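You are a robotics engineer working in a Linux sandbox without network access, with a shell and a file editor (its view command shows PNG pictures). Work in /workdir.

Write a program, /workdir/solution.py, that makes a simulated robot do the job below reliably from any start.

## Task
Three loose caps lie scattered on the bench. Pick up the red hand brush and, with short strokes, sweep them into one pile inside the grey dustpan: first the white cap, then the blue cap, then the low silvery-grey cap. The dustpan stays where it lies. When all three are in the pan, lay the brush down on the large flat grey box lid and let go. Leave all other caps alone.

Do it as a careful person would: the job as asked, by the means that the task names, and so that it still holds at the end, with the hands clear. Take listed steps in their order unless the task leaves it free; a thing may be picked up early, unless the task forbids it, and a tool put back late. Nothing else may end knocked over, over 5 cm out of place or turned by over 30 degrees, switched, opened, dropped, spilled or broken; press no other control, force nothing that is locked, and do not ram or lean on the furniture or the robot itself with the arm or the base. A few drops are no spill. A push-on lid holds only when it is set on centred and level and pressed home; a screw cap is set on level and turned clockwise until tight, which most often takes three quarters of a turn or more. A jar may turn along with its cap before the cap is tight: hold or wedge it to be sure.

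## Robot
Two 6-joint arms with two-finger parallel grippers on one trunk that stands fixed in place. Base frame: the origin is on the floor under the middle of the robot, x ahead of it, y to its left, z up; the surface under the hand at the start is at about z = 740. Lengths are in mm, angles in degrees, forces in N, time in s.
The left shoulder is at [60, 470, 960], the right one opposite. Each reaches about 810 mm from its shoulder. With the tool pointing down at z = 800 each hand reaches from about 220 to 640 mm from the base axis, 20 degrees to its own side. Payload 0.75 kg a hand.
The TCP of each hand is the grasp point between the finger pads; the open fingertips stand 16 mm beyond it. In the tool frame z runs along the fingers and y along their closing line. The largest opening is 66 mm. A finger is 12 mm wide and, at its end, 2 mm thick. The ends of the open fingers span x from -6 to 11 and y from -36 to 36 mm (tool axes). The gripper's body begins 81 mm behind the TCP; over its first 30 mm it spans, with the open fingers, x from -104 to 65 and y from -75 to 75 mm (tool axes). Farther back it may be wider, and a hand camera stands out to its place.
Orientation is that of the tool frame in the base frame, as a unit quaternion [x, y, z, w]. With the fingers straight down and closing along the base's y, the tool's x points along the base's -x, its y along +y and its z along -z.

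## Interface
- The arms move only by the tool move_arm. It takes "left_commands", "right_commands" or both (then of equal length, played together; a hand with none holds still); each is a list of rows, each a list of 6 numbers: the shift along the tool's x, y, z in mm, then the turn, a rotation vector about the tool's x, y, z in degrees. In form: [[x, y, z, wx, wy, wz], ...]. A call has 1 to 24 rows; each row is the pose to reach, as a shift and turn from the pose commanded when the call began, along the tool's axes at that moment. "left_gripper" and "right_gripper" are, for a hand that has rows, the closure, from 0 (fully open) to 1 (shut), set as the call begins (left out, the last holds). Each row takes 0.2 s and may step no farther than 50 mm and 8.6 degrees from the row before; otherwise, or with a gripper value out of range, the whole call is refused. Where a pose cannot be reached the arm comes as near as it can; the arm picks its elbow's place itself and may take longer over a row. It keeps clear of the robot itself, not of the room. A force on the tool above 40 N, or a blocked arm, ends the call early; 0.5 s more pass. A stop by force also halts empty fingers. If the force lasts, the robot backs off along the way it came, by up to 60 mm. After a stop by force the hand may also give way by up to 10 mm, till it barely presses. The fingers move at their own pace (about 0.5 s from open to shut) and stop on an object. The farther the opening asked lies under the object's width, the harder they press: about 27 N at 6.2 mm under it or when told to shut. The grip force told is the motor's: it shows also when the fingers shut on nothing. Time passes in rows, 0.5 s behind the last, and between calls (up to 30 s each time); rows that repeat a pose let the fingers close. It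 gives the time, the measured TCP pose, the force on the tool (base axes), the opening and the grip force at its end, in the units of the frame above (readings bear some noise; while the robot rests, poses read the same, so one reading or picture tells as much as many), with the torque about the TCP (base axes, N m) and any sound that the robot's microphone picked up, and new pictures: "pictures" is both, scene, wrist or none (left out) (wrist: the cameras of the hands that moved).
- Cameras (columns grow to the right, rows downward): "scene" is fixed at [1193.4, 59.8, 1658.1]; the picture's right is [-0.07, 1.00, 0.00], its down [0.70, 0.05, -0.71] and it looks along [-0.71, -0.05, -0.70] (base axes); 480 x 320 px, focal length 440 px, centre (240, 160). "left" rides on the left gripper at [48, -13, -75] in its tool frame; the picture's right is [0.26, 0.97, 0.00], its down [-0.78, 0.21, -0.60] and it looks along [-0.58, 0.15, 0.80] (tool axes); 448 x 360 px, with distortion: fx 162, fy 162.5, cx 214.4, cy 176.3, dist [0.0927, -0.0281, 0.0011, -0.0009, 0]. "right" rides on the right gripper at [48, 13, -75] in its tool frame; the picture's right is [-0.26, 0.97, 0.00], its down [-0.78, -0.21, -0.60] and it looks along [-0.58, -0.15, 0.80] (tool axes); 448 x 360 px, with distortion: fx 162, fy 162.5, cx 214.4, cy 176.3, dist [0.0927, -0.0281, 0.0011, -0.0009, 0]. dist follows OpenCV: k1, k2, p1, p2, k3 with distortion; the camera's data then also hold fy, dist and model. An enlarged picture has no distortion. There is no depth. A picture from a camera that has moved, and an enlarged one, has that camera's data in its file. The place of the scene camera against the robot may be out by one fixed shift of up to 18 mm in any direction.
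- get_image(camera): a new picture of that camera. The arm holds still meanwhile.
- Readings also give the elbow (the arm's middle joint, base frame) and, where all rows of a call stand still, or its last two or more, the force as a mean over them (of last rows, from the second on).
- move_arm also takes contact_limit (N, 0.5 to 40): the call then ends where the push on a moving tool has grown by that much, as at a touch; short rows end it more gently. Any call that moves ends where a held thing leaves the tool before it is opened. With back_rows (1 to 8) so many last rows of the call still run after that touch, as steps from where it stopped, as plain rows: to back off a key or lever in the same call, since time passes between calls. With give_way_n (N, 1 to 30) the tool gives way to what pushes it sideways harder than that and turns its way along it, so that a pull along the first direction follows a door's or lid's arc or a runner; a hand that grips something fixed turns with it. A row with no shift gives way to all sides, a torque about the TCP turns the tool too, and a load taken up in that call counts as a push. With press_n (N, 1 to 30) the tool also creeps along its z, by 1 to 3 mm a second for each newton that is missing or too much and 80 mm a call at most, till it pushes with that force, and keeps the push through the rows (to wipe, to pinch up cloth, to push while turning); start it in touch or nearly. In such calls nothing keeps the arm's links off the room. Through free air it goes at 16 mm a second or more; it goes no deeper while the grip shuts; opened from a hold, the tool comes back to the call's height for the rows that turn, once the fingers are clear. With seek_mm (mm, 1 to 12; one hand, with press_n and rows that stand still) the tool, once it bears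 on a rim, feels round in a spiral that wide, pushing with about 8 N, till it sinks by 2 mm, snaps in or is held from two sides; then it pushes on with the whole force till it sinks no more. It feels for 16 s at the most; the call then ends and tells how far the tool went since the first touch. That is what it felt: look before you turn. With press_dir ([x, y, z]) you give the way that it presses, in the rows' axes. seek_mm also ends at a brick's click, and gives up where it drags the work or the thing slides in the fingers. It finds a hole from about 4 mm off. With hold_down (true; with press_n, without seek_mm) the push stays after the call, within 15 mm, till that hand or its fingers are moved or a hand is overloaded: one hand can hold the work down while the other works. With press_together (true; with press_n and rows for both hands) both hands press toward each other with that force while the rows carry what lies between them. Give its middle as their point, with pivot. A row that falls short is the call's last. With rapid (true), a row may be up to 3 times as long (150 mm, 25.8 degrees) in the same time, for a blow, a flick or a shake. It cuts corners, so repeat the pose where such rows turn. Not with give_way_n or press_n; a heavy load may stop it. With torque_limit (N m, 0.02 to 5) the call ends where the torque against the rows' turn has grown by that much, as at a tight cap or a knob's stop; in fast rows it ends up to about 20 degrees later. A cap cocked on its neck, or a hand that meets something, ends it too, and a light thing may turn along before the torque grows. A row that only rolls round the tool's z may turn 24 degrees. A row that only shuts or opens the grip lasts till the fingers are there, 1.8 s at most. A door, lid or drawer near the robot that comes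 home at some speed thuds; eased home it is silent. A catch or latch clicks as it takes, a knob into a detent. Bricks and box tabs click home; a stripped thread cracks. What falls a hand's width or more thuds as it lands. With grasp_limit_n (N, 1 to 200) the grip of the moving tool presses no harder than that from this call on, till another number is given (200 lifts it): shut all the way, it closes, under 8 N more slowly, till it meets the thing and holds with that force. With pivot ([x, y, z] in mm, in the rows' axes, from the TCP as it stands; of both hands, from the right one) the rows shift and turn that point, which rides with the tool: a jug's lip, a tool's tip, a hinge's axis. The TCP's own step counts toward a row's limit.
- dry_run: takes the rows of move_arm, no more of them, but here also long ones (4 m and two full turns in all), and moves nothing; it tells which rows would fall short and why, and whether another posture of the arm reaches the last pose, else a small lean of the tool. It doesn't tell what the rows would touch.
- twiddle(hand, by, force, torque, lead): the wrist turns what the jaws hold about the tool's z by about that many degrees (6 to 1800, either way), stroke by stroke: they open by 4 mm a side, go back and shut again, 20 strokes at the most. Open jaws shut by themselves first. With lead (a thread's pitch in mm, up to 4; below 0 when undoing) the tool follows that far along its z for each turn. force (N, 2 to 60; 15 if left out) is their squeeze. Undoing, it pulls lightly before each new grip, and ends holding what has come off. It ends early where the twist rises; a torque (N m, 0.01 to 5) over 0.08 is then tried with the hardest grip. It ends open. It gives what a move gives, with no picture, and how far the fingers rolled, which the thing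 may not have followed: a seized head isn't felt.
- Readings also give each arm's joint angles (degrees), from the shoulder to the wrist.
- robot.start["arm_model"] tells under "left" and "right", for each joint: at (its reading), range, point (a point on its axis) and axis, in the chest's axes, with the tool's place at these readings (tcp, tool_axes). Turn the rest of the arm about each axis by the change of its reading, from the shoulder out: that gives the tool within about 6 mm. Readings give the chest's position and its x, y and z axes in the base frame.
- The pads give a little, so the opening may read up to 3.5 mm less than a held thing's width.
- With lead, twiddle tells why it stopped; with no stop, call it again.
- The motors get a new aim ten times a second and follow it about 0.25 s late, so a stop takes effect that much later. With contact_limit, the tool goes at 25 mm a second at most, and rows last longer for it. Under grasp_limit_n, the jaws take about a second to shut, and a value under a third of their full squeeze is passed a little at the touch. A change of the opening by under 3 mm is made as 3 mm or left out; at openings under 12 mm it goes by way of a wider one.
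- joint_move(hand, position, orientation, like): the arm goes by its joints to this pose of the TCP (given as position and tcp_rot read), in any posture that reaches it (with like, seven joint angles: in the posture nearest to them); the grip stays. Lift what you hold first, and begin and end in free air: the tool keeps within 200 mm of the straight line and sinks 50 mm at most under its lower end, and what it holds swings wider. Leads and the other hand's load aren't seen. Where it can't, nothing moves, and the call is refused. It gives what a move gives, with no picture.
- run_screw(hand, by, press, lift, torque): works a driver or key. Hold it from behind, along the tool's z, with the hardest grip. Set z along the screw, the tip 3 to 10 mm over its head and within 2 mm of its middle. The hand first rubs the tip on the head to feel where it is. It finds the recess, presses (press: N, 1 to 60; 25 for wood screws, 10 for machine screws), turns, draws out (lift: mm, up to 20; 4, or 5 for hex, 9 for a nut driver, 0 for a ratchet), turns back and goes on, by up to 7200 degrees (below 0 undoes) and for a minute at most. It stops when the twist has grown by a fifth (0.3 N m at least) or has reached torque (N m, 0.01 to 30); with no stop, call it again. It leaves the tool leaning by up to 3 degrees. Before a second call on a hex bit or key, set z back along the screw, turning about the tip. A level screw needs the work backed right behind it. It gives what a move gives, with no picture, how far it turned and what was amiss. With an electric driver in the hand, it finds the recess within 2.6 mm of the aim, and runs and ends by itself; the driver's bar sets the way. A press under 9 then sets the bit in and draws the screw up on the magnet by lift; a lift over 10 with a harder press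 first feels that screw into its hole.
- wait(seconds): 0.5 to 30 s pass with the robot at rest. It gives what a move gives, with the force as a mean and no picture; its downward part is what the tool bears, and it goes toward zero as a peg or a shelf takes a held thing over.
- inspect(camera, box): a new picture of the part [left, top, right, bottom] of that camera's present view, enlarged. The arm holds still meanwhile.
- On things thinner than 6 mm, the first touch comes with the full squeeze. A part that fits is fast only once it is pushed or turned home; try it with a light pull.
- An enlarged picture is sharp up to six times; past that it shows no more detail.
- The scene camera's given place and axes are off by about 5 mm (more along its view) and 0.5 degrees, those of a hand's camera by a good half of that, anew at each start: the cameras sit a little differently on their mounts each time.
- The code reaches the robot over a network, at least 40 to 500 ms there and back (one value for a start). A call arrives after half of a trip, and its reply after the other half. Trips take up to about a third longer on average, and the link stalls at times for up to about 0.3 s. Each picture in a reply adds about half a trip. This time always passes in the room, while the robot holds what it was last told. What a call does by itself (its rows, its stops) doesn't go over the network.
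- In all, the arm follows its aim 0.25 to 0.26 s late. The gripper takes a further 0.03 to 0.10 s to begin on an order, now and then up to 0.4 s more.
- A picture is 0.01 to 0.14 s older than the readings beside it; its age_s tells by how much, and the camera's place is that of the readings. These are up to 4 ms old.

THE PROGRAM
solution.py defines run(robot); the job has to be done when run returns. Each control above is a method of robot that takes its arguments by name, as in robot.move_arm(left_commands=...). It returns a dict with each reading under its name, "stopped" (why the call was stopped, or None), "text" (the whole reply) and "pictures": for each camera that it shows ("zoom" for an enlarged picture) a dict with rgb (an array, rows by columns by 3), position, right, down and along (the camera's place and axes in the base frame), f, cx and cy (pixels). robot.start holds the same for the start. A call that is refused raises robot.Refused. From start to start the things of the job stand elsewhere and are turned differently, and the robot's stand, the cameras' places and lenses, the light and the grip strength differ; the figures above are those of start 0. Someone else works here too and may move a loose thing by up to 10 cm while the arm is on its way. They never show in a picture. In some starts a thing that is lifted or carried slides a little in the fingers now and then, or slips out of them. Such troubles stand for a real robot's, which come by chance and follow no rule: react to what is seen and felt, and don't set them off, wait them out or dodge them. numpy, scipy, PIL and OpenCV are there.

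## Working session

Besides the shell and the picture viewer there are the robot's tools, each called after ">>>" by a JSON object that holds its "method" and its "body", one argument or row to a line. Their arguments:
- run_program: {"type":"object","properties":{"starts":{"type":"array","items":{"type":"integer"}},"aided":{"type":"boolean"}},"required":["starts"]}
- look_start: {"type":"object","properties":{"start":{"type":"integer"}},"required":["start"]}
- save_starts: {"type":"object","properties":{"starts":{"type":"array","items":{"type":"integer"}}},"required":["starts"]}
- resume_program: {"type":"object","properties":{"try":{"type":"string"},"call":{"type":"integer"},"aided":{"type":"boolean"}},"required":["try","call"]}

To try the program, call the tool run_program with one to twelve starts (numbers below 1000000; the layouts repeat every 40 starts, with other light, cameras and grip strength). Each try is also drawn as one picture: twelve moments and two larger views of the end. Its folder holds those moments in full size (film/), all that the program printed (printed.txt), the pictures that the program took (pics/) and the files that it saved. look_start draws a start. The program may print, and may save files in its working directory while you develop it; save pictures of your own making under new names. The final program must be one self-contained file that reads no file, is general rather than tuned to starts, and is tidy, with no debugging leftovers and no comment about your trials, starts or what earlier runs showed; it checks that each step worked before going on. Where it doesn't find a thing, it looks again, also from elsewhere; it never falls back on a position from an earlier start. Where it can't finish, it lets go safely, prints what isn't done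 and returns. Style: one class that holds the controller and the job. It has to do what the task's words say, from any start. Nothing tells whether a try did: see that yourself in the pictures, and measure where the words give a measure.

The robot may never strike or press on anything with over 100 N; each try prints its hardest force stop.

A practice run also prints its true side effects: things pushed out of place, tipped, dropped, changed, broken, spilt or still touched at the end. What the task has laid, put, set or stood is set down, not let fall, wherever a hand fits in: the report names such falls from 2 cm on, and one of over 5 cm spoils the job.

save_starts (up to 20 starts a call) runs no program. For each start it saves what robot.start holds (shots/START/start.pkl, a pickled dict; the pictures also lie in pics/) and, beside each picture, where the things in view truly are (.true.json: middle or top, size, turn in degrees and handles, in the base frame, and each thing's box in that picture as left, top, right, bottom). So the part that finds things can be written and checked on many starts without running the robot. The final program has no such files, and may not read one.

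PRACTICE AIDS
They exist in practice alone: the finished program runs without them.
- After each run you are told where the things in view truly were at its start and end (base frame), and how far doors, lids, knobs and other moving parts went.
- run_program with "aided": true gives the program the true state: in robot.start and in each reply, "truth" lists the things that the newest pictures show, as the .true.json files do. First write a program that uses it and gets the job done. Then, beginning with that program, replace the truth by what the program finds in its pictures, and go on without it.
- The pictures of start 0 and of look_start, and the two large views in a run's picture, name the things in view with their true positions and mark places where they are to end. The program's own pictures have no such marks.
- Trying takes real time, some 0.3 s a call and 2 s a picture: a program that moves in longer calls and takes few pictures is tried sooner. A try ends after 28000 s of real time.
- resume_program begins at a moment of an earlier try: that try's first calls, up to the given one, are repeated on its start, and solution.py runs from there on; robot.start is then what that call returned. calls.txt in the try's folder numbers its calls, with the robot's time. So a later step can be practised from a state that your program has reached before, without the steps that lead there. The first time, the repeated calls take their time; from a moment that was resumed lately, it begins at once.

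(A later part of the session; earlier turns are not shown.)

View /workdir/pics/m0.png

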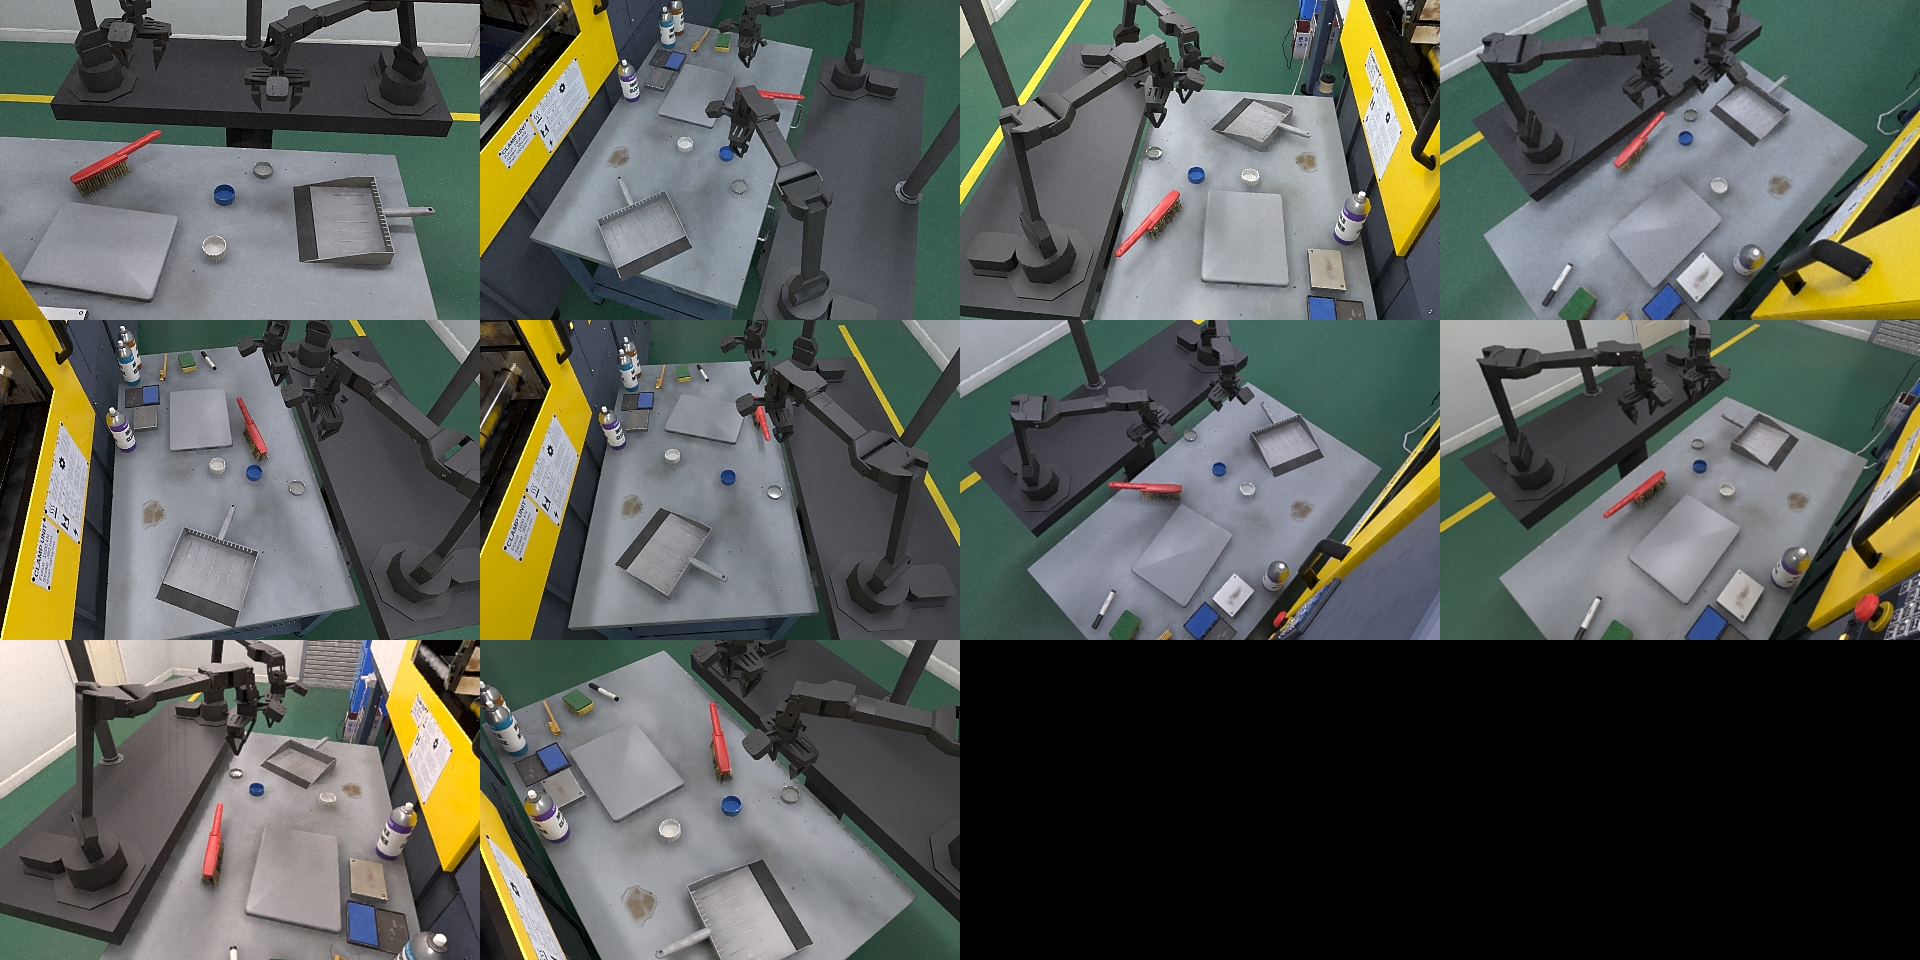

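View /workdir/pics/m1.png

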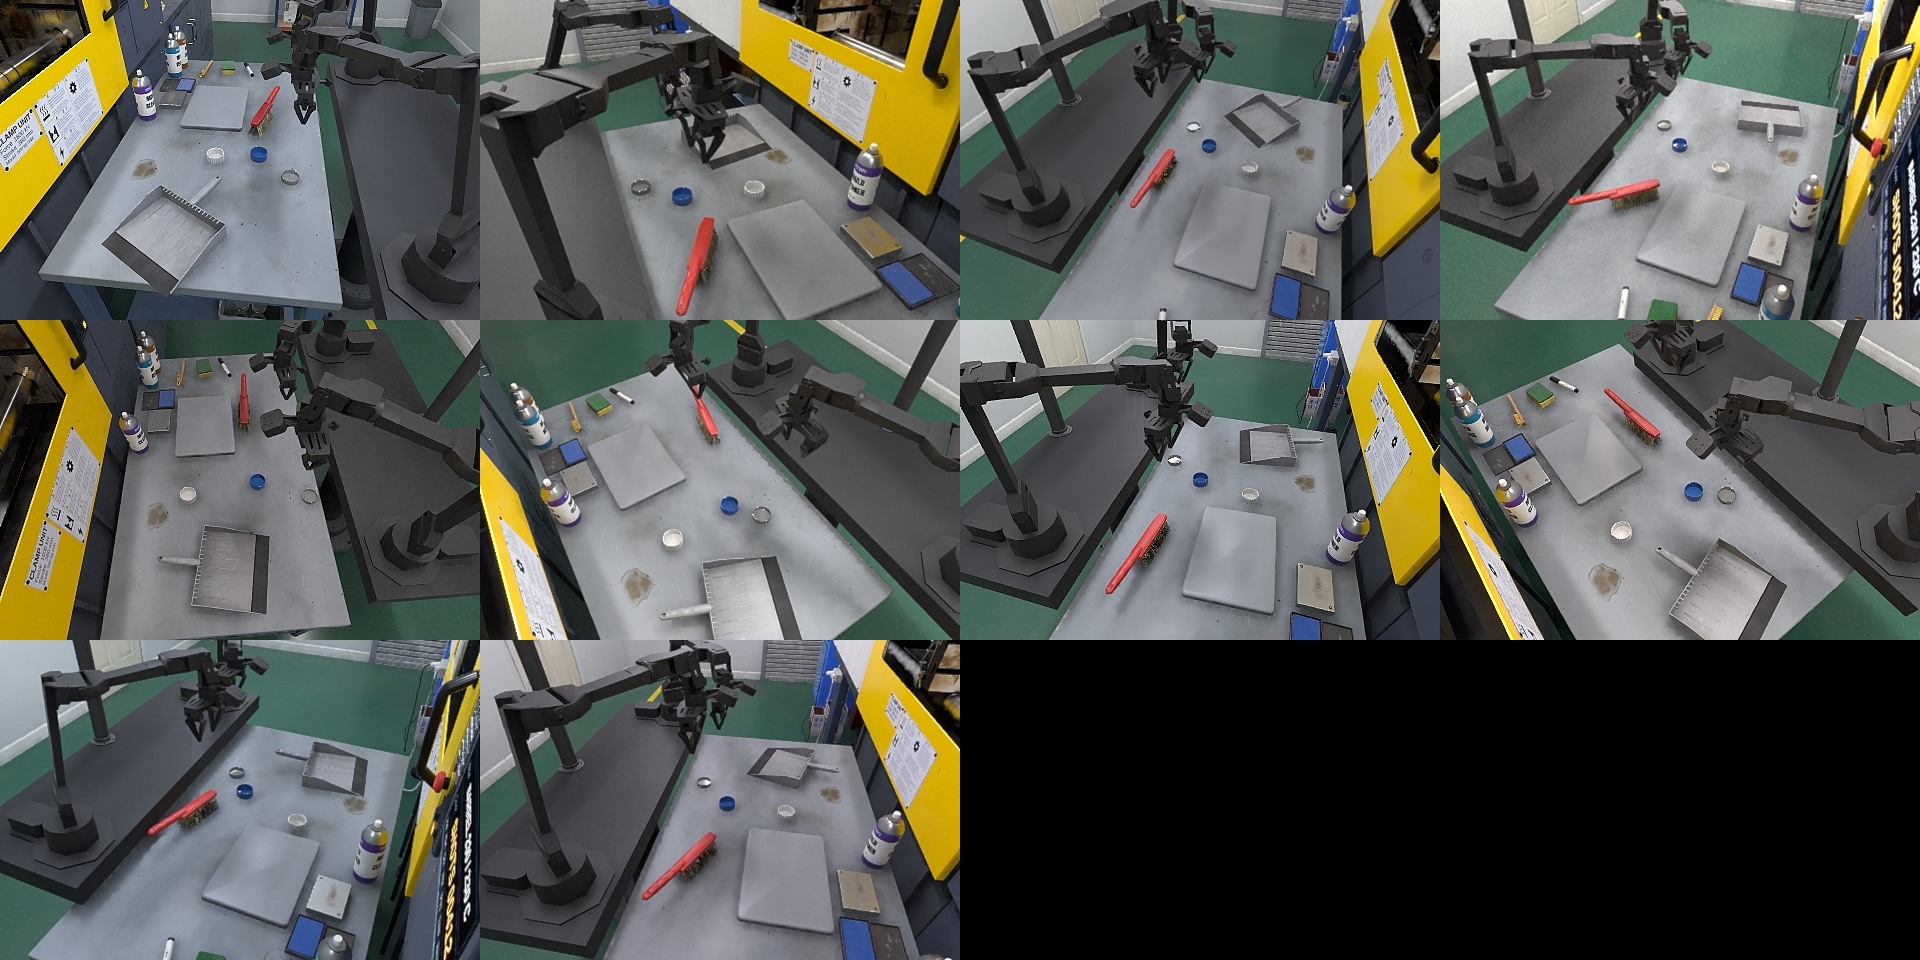

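View /workdir/pics/m2.png

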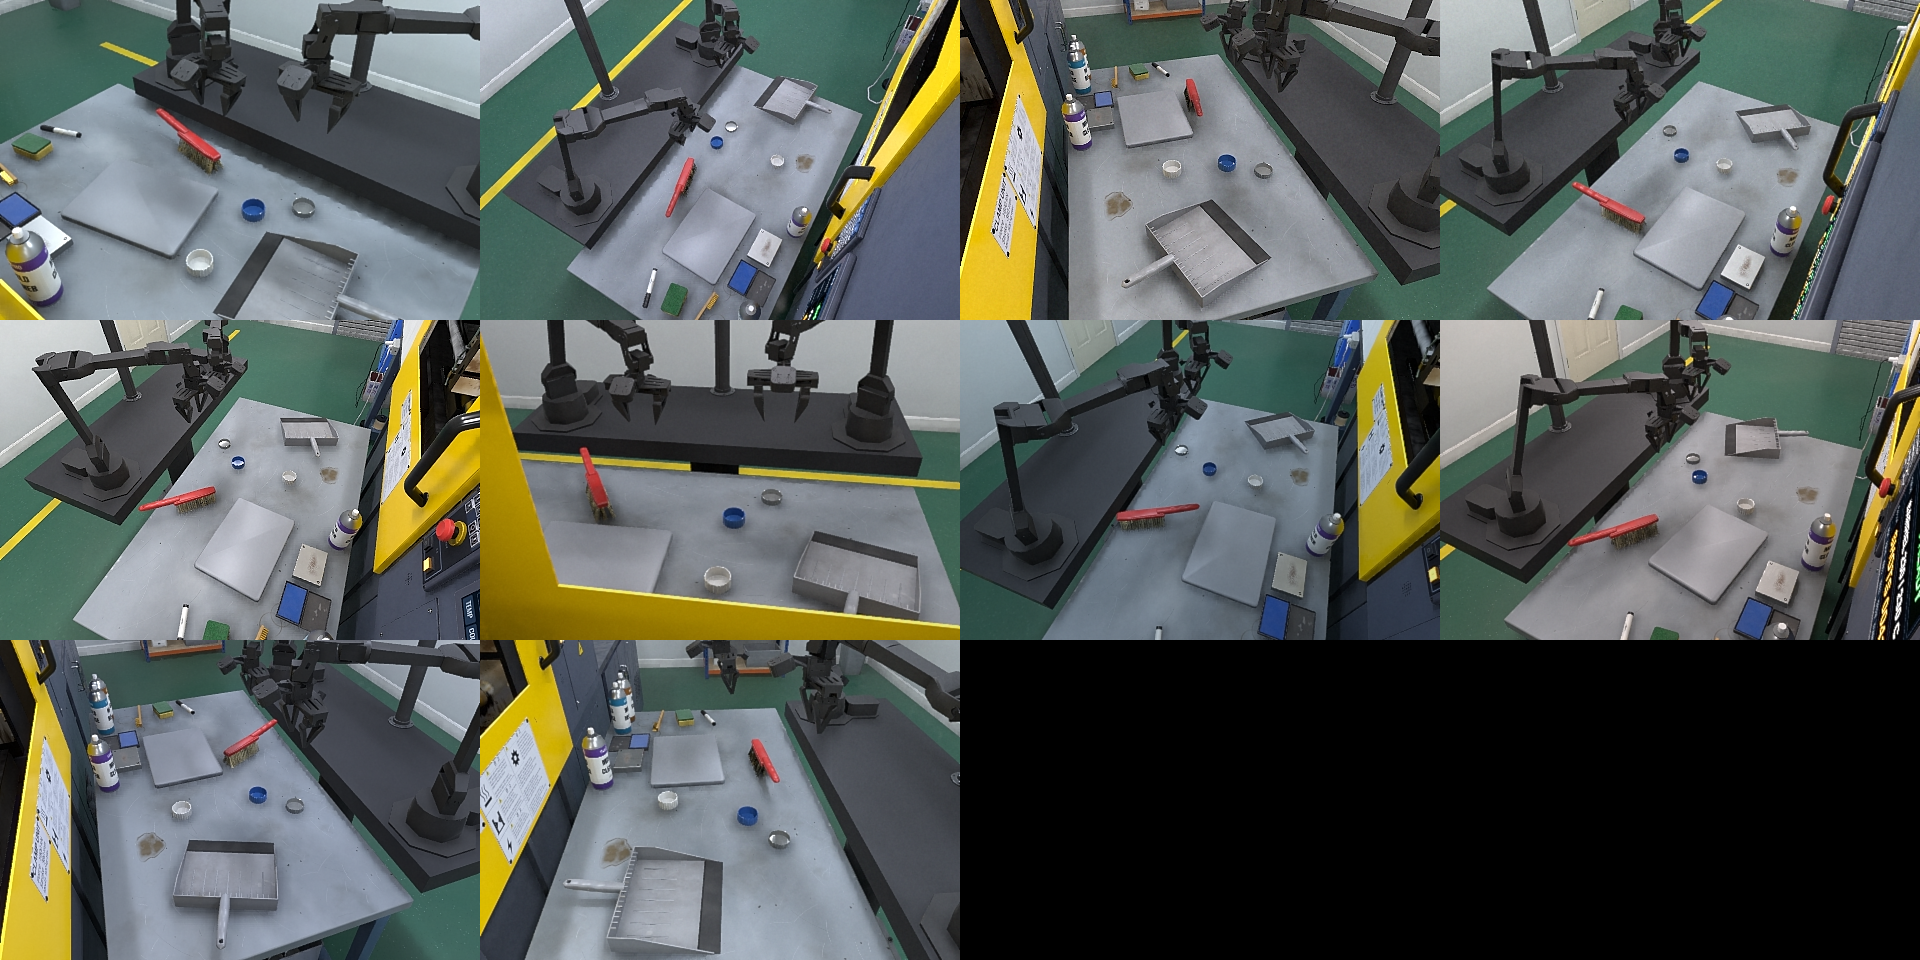

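View /workdir/pics/m3.png

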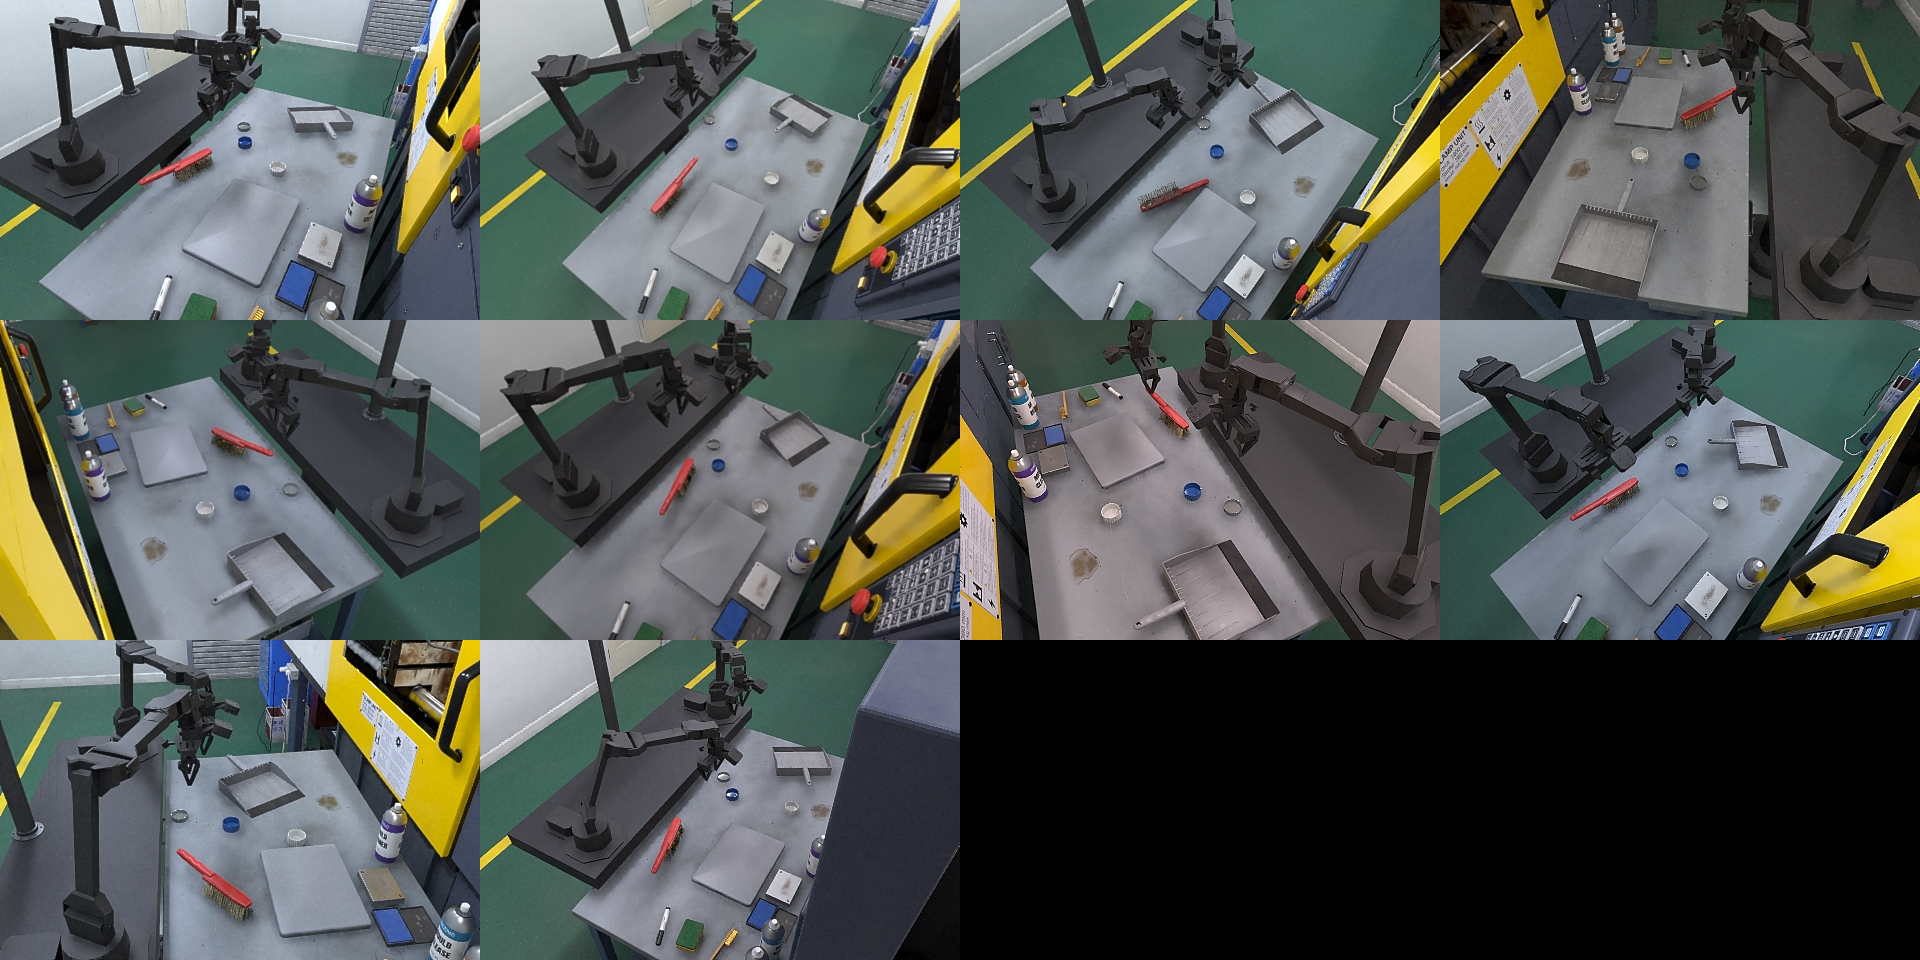

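```bash
cd /workdir; mkdir -p dev; cat > dev/common.py <<'E'
import pickle, json, numpy as np, cv2
from PIL import Image
def load(s):
    d=pickle.load(open(f'/workdir/shots/{s}/start.pkl','rb'))
    t=json.load(open(f'/workdir/shots/{s}/pics/000_scene.true.json'))['things']
    return d,t
def project(pic,P):
    P=np.asarray(P,float)
    d=P-np.asarray(pic['position'])
    z=d@np.asarray(pic['along']); z=np.where(z>1,z,1)
    x=d@np.asarray(pic['right'])/z; y=d@np.asarray(pic['down'])/z
    if 'dist' in pic and pic['dist'] is not None:
        k1,k2,p1,p2,k3=pic['dist']; r2=np.minimum(x*x+y*y,4)
        g=1+k1*r2+k2*r2*r2+k3*r2**3
        x,y=x*g+2*p1*x*y+p2*(r2+2*x*x), y*g+p1*(r2+2*y*y)+2*p2*x*y
    return np.stack([pic['cx']+pic['f']*x,pic['cy']+pic.get('fy',pic['f'])*y],-1)
def top(pic,x0,x1,y0,y1,res,z=740):
    xs=np.arange(x1,x0,-res); ys=np.arange(y1,y0,-res)
    X,Y=np.meshgrid(xs,ys,indexing='ij')
    uv=project(pic,np.stack([X,Y,np.full_like(X,z)],-1)).astype(np.float32)-0.5
    return cv2.remap(pic['rgb'],uv[...,0],uv[...,1],cv2.INTER_CUBIC)
E
cat > dev/tops.py <<'E'
from common import *
for k in range(2):
    tiles=[]
    for s in range(k*20,k*20+20):
        d,t=load(s); res=3.5
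        im=top(d['pictures']['scene'],100,1050,-750,800,res).copy()
        px=lambda x,y:(int((800-y)/res),int((1050-x)/res))
        for x in range(100,1050,100):
            for y in range(-700,800,100): cv2.circle(im,px(x,y),1,(255,255,0),-1)
        for sy,c in((470,(0,255,0)),(-470,(255,128,0))): cv2.circle(im,px(60,sy),int(690/res),c,1)
        cv2.putText(im,str(s),(5,20),0,0.7,(255,255,255),2)
        tiles.append(im)
    Image.fromarray(np.vstack([np.hstack(tiles[i*4:i*4+4]) for i in range(5)])).save(f'/workdir/pics/t{k}.png')
for s in range(40):
    d,t=load(s)
    print(s,[(x['name'],x['centre'],x['handles']) for x in t if 'size' not in x])
E
cd dev; python3 tops.py
```

```text
0 [('left bench drawer', [383.0, 100.0, 616.0], [[207.0, 100.0, 640.0]])]
1 [('right bench drawer', [383.0, -400.0, 616.0], [[207.0, -400.0, 640.0]]), ('left bench drawer', [383.0, 150.0, 616.0], [[207.0, 150.0, 640.0]])]
2 []
3 []
4 []
5 [('left bench drawer', [333.0, 150.0, 616.0], [[157.0, 150.0, 640.0]])]
6 []
7 [('left bench drawer', [383.0, 150.0, 616.0], [[207.0, 150.0, 640.0]])]
8 []
9 []
10 [('left bench drawer', [383.0, 150.0, 616.0], [[207.0, 150.0, 640.0]])]
11 []
12 [('left bench drawer', [333.0, 150.0, 616.0], [[157.0, 150.0, 640.0]])]
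13 []
14 [('right bench drawer', [383.0, -250.0, 616.0], [[207.0, -250.0, 640.0]])]
15 [('left bench drawer', [333.0, 50.0, 616.0], [[157.0, 50.0, 640.0]])]
16 []
17 []
18 []
19 []
20 []
21 []
22 [('left bench drawer', [333.0, 200.0, 616.0], [[157.0, 200.0, 640.0]])]
23 []
24 [('left bench drawer', [383.0, 0.0, 616.0], [[207.0, 0.0, 640.0]])]
25 []
26 [('left bench drawer', [333.0, 200.0, 616.0], [[157.0, 200.0, 640.0]])]
27 [('left bench drawer', [333.0, 200.0, 616.0], [[157.0, 200.0, 640.0]])]
28 []
29 [('mould cleaner spray button', [850.0, -195.0, 929.0], [[850.0, -195.0, 936.0]])]
30 [('left bench drawer', [333.0, 150.0, 616.0], [[157.0, 150.0, 640.0]])]
31 [('left bench drawer', [333.0, 100.0, 616.0], [[157.0, 100.0, 640.0]])]
32 []
33 []
34 []
35 []
36 [('mould cleaner spray button', [800.0, -245.0, 929.0], [[800.0, -245.0, 936.0]])]
37 []
38 [('left bench drawer', [333.0, 200.0, 616.0], [[157.0, 200.0, 640.0]])]
39 []
```

View /workdir/pics/t0.png

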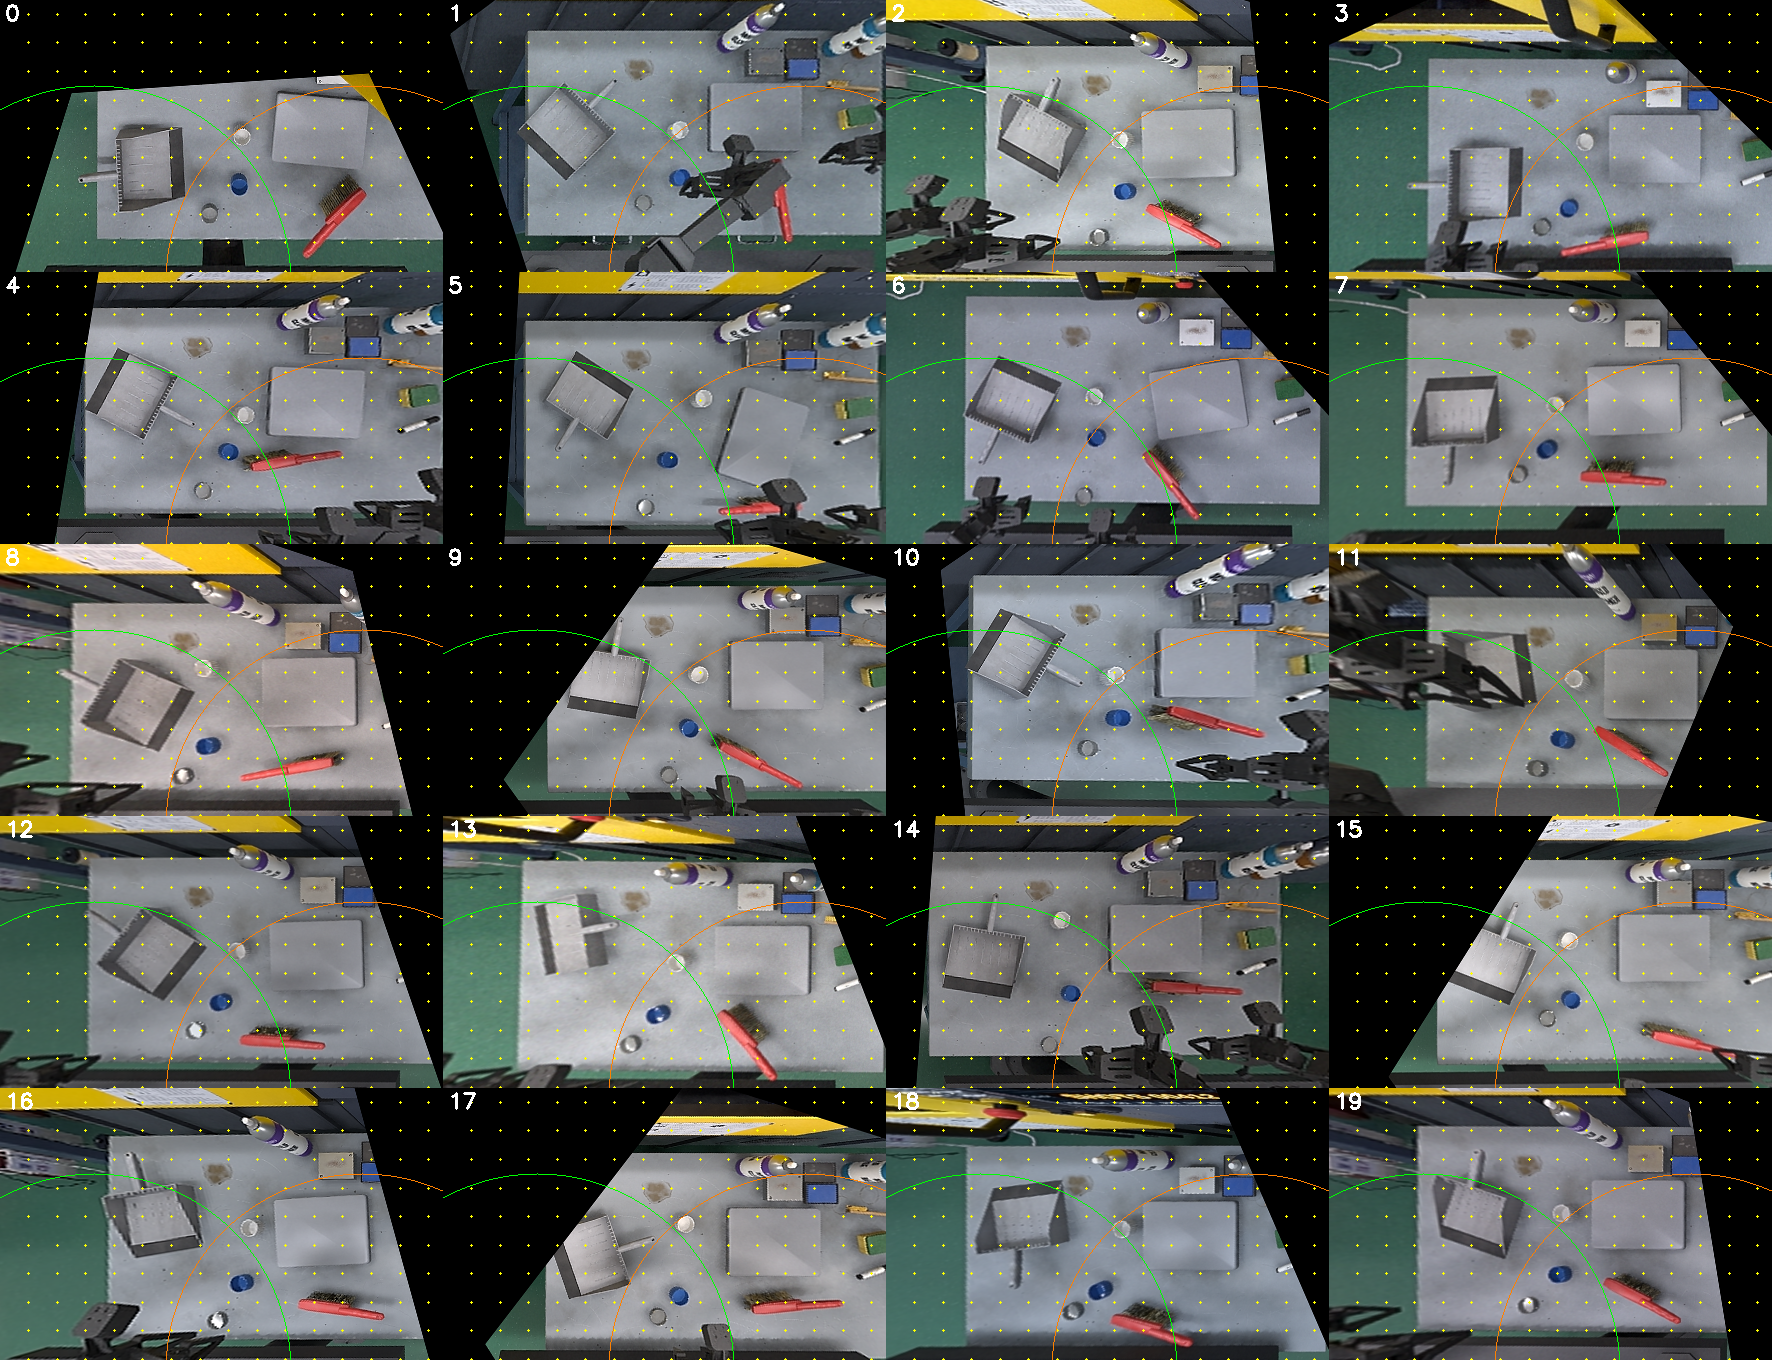

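View /workdir/pics/t1.png

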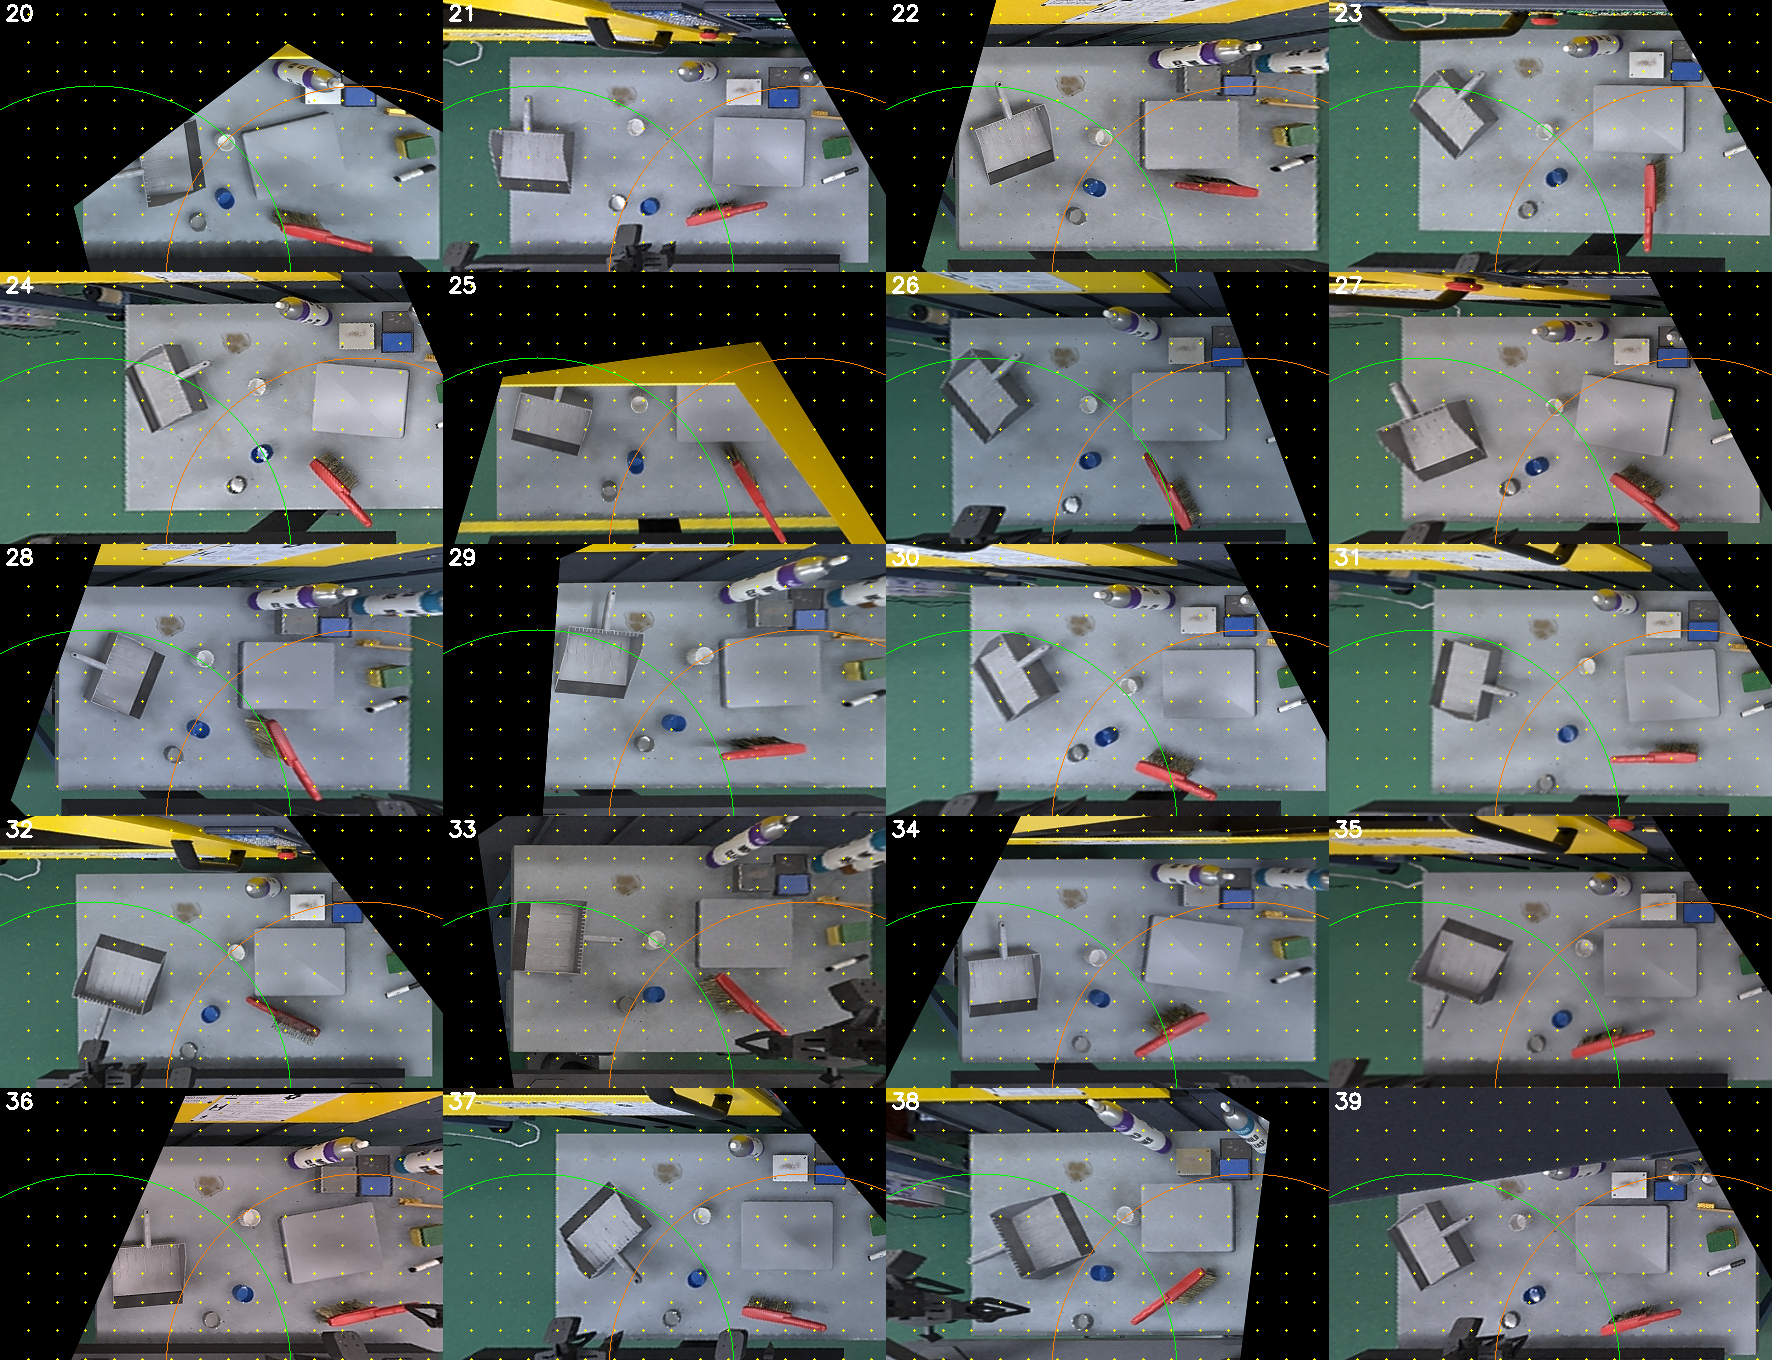

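```bash
cd /workdir; cat > solution.py <<'E'
import numpy as np, os, sys, time, pickle
def proj(p,P):
    d=np.array(P,float)-p['position']; z=d@p['along']
    return p['cx']+p['f']*(d@p['right'])/z, p['cy']+p['f']*(d@p['down'])/z
def run(robot):
    print(os.getcwd(), os.listdir('.'), os.cpu_count(), sys.version)
    print([k for k in dir(robot) if not k.startswith('_')])
    s=robot.start
    for t in s['truth']:
        print(t)
    p=s['pictures']['scene']
    for t in s['truth']:
        if t['name'] in('dustpan','hand brush','short-shot cap'):
            u,v=proj(p,t['centre']); w=max(t['size'][0]*p['f']/np.linalg.norm(p['position']-np.array(t['centre']))*0.62,40)
            t0=time.time()
            r=robot.inspect(camera='scene',box=[int(max(0,u-w)),int(max(0,v-w*2/3)),int(min(480,u+w)),int(min(320,v+w*2/3))])
            z=r['pictures']['zoom']
            print(time.time()-t0,r['text'][:600],{k:(x if k!='rgb' else x.shape) for k,x in z.items()}, list(r.keys()))
    r=robot.dry_run(left_commands=[[-400,0,0,0,0,0],[-400,-300,0,0,0,0]])
    print(r)
    r=robot.move_arm(left_commands=[[0,0,0,0,0,0]],right_commands=[[0,0,0,0,0,0]])
    print({k:v for k,v in r.items() if k!='truth'})
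E
```

```text
(no output)
```

>>> {"method": "run_program", "body": {
  "starts": [0,33],
  "aided": true
}}

```text
start 0: the program ran to its end; ended at 2 s after 5 calls; force stops 0; side effects: none; picture: runs/004_start0/film.png
truly, at the start (base frame, mm): hand brush middle [349.0, -351.0, 779.0], turned -46.0 degrees; ribbed cap middle [607.0, -54.0, 753.0], turned -121.0 degrees; dustpan middle [494.0, 318.0, 772.0], turned -87.0 degrees; ribbed cap middle [436.0, -46.0, 753.0], turned 19.0 degrees; short-shot cap middle [331.0, 56.0, 748.0], turned 116.0 degrees; packing box lid middle [620.0, -324.0, 749.0], turned 85.0 degrees; left bench drawer middle [383.0, 100.0, 616.0], slid to 0.0 (shut 0.0, open 360.0)
truly, at the end (base frame, mm): hand brush middle [349.0, -351.0, 779.0], turned -46.0 degrees; ribbed cap middle [607.0, -54.0, 753.0], turned -121.0 degrees; dustpan middle [494.0, 318.0, 772.0], turned -87.0 degrees; ribbed cap middle [436.0, -46.0, 753.0], turned 19.0 degrees; short-shot cap middle [331.0, 56.0, 748.0], turned 116.0 degrees; packing box lid middle [620.0, -324.0, 749.0], turned 85.0 degrees; left bench drawer middle [383.0, 100.0, 616.0], slid to 0.0 (shut 0.0, open 360.0)
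truly, parts that move: left bench drawer slides from 0 (shut) to 360 (open) mm: 0 at the start, 0 to 0 on the way, 0 at the end
'yaw': 19.0, 'tilt': 0, 'foot_top_z': [740.0, 766.0]}, {'name': 'short-shot cap', 'centre': [331.0, 56.0, 748.0], 'size': [58.0, 58.0, 17.0], 'yaw': 116.0, 'tilt': 0, 'foot_top_z': [740.0, 757.0]}, {'name': 'packing box lid', 'centre': [620.0, -324.0, 749.0], 'size': [318.0, 238.0, 18.0], 'yaw': 85.0, 'tilt': 0, 'foot_top_z': [740.0, 758.0]}, {'name': 'left bench drawer', 'centre': [383.0, 100.0, 616.0], 'handles': [[207.0, 100.0, 640.0]], 'moves': 'slides', 'axis': [-1.0, 0.0, 0.0], 'now': 0.0, 'shut_open': [0.0, 360.0]}], 'pictures': {}}
{'stopped': None, 'text': "time_s: 1.5\nleft_position: [344.8, 79.6, 989.2]\nleft_tcp_rot: [0.002, 1.0, 0.006, -0.004]\nleft_wrist_force: [-6.9, 9.7, -5.0]\nleft_mean force: [-6.99, 9.94, -5.76]\nleft_moment: [-0.24, -0.3, 0.01]\nleft_gripper_width: 66.0\nleft_gripper_force: 0.0\nleft_joint angles: [53.9, 26.4, 0.0, 66.2, 0.0, 88.3, 53.7]\nleft_elbow: [169.9, 319.2, 1201.9]\nright_position: [340.2, -243.0, 1095.8]\nright_tcp_rot: [0.0, 1.0, -0.003, -0.003]\nright_wrist_force: [-1.1, -1.1, -0.3]\nright_mean force: [-0.35, -0.86, 0.1]\nright_moment: [-0.05, 0.18, 0.03]\nright_gripper_width: 66.0\nright_gripper_force: 0.1\nright_joint angles: [39.0, 0.9, 0.0, 82.1, 0.0, 97.4, 39.0]\nright_elbow: [110.1, -428.8, 1259.0]\nleft joints allow a turn about the tool's z of: [220.0, -120.0]\nright joints allow a turn about the tool's z of: [130.0, -210.0]\nchest position: [-0.1, 0.2, 960.1]\nchest axes: [[1.0, 0.0, 0.0], [0.0, 1.0, 0.0], [0.0, 0.0, 1.0]]", 'time_s': 1.5, 'left_position': [344.8, 79.6, 989.2], 'left_tcp_rot': [0.002, 1.0, 0.006, -0.004], 'left_wrist_force': [-6.9, 9.7, -5.0], 'left_mean force': [-6.99, 9.94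, -5.76], 'left_moment': [-0.24, -0.3, 0.01], 'left_gripper_width': 66.0, 'left_gripper_force': 0.0, 'left_joint angles': [53.9, 26.4, 0.0, 66.2, 0.0, 88.3, 53.7], 'left_elbow': [169.9, 319.2, 1201.9], 'right_position': [340.2, -243.0, 1095.8], 'right_tcp_rot': [0.0, 1.0, -0.003, -0.003], 'right_wrist_force': [-1.1, -1.1, -0.3], 'right_mean force': [-0.35, -0.86, 0.1], 'right_moment': [-0.05, 0.18, 0.03], 'right_gripper_width': 66.0, 'right_gripper_force': 0.1, 'right_joint angles': [39.0, 0.9, 0.0, 82.1, 0.0, 97.4, 39.0], 'right_elbow': [110.1, -428.8, 1259.0], "left joints allow a turn about the tool's z of": [220.0, -120.0], "right joints allow a turn about the tool's z of": [130.0, -210.0], 'chest position': [-0.1, 0.2, 960.1], 'chest axes': [[1.0, 0.0, 0.0], [0.0, 1.0, 0.0], [0.0, 0.0, 1.0]], 'pictures': {}}

start 33: the program ran to its end; ended at 2 s after 5 calls; force stops 0; side effects: none; picture: runs/004_start33/film.png
truly, at the start (base frame, mm): hand brush middle [390.0, -203.0, 779.0], turned 45.0 degrees; ribbed cap middle [615.0, 75.0, 753.0], turned 154.0 degrees; dustpan middle [619.0, 378.0, 772.0], turned 85.0 degrees; ribbed cap middle [430.0, 73.0, 753.0], turned 129.0 degrees; short-shot cap middle [397.0, 164.0, 748.0], turned -162.0 degrees; packing box lid middle [640.0, -240.0, 749.0], turned -90.0 degrees
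truly, at the end (base frame, mm): hand brush middle [390.0, -203.0, 779.0], turned 45.0 degrees; ribbed cap middle [615.0, 75.0, 753.0], turned 154.0 degrees; dustpan middle [619.0, 378.0, 772.0], turned 85.0 degrees; ribbed cap middle [430.0, 73.0, 753.0], turned 129.0 degrees; short-shot cap middle [397.0, 164.0, 748.0], turned -162.0 degrees; packing box lid middle [640.0, -240.0, 749.0], turned -90.0 degrees
'yaw': 85.0, 'tilt': 0, 'foot_top_z': [740.0, 804.0], 'handles': [[608.0, 260.0, 789.0]]}, {'name': 'ribbed cap', 'centre': [430.0, 73.0, 753.0], 'size': [58.0, 58.0, 26.0], 'yaw': 129.0, 'tilt': 0, 'foot_top_z': [740.0, 766.0]}, {'name': 'short-shot cap', 'centre': [397.0, 164.0, 748.0], 'size': [58.0, 58.0, 17.0], 'yaw': -162.0, 'tilt': 0, 'foot_top_z': [740.0, 757.0]}, {'name': 'packing box lid', 'centre': [640.0, -240.0, 749.0], 'size': [318.0, 238.0, 18.0], 'yaw': -90.0, 'tilt': 0, 'foot_top_z': [740.0, 758.0]}], 'pictures': {}}
{'stopped': None, 'text': "time_s: 1.6\nleft_position: [310.6, 171.3, 1100.2]\nleft_tcp_rot: [0.001, 1.0, 0.005, -0.003]\nleft_wrist_force: [-1.0, 0.4, -0.6]\nleft_mean force: [-0.54, -0.11, -0.36]\nleft_moment: [-0.02, -0.09, 0.02]\nleft_gripper_width: 65.9\nleft_gripper_force: 0.2\nleft_joint angles: [50.0, 7.1, 0.0, 73.3, 0.0, 100.1, 49.9]\nleft_elbow: [122.3, 396.0, 1249.9]\nright_position: [332.1, -122.7, 1031.2]\nright_tcp_rot: [-0.001, 1.0, -0.005, -0.003]\nright_wrist_force: [3.5, 5.2, 3.9]\nright_mean force: [3.8, 4.76, 3.38]\nright_moment: [-0.24, 0.16, -0.02]\nright_gripper_width: 65.9\nright_gripper_force: 0.1\nright_joint angles: [51.9, 16.8, 0.0, 73.0, 0.0, 90.9, 51.7]\nright_elbow: [148.9, -356.9, 1229.9]\nleft joints allow a turn about the tool's z of: [220.0, -120.0]\nright joints allow a turn about the tool's z of: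 [120.0, -220.0]\nchest position: [0.1, 0.1, 960.1]\nchest axes: [[1.0, 0.0, 0.0], [0.0, 1.0, 0.0], [0.0, 0.0, 1.0]]", 'time_s': 1.6, 'left_position': [310.6, 171.3, 1100.2], 'left_tcp_rot': [0.001, 1.0, 0.005, -0.003], 'left_wrist_force': [-1.0, 0.4, -0.6], 'left_mean force': [-0.54, -0.11, -0.36], 'left_moment': [-0.02, -0.09, 0.02], 'left_gripper_width': 65.9, 'left_gripper_force': 0.2, 'left_joint angles': [50.0, 7.1, 0.0, 73.3, 0.0, 100.1, 49.9], 'left_elbow': [122.3, 396.0, 1249.9], 'right_position': [332.1, -122.7, 1031.2], 'right_tcp_rot': [-0.001, 1.0, -0.005, -0.003], 'right_wrist_force': [3.5, 5.2, 3.9], 'right_mean force': [3.8, 4.76, 3.38], 'right_moment': [-0.24, 0.16, -0.02], 'right_gripper_width': 65.9, 'right_gripper_force': 0.1, 'right_joint angles': [51.9, 16.8, 0.0, 73.0, 0.0, 90.9, 51.7], 'right_elbow': [148.9, -356.9, 1229.9], "left joints allow a turn about the tool's z of": [220.0, -120.0], "right joints allow a turn about the tool's z of": [120.0, -220.0], 'chest position': [0.1, 0.1, 960.1], 'chest axes': [[1.0, 0.0, 0.0], [0.0, 1.0, 0.0], [0.0, 0.0, 1.0]], 'pictures': {}}
```

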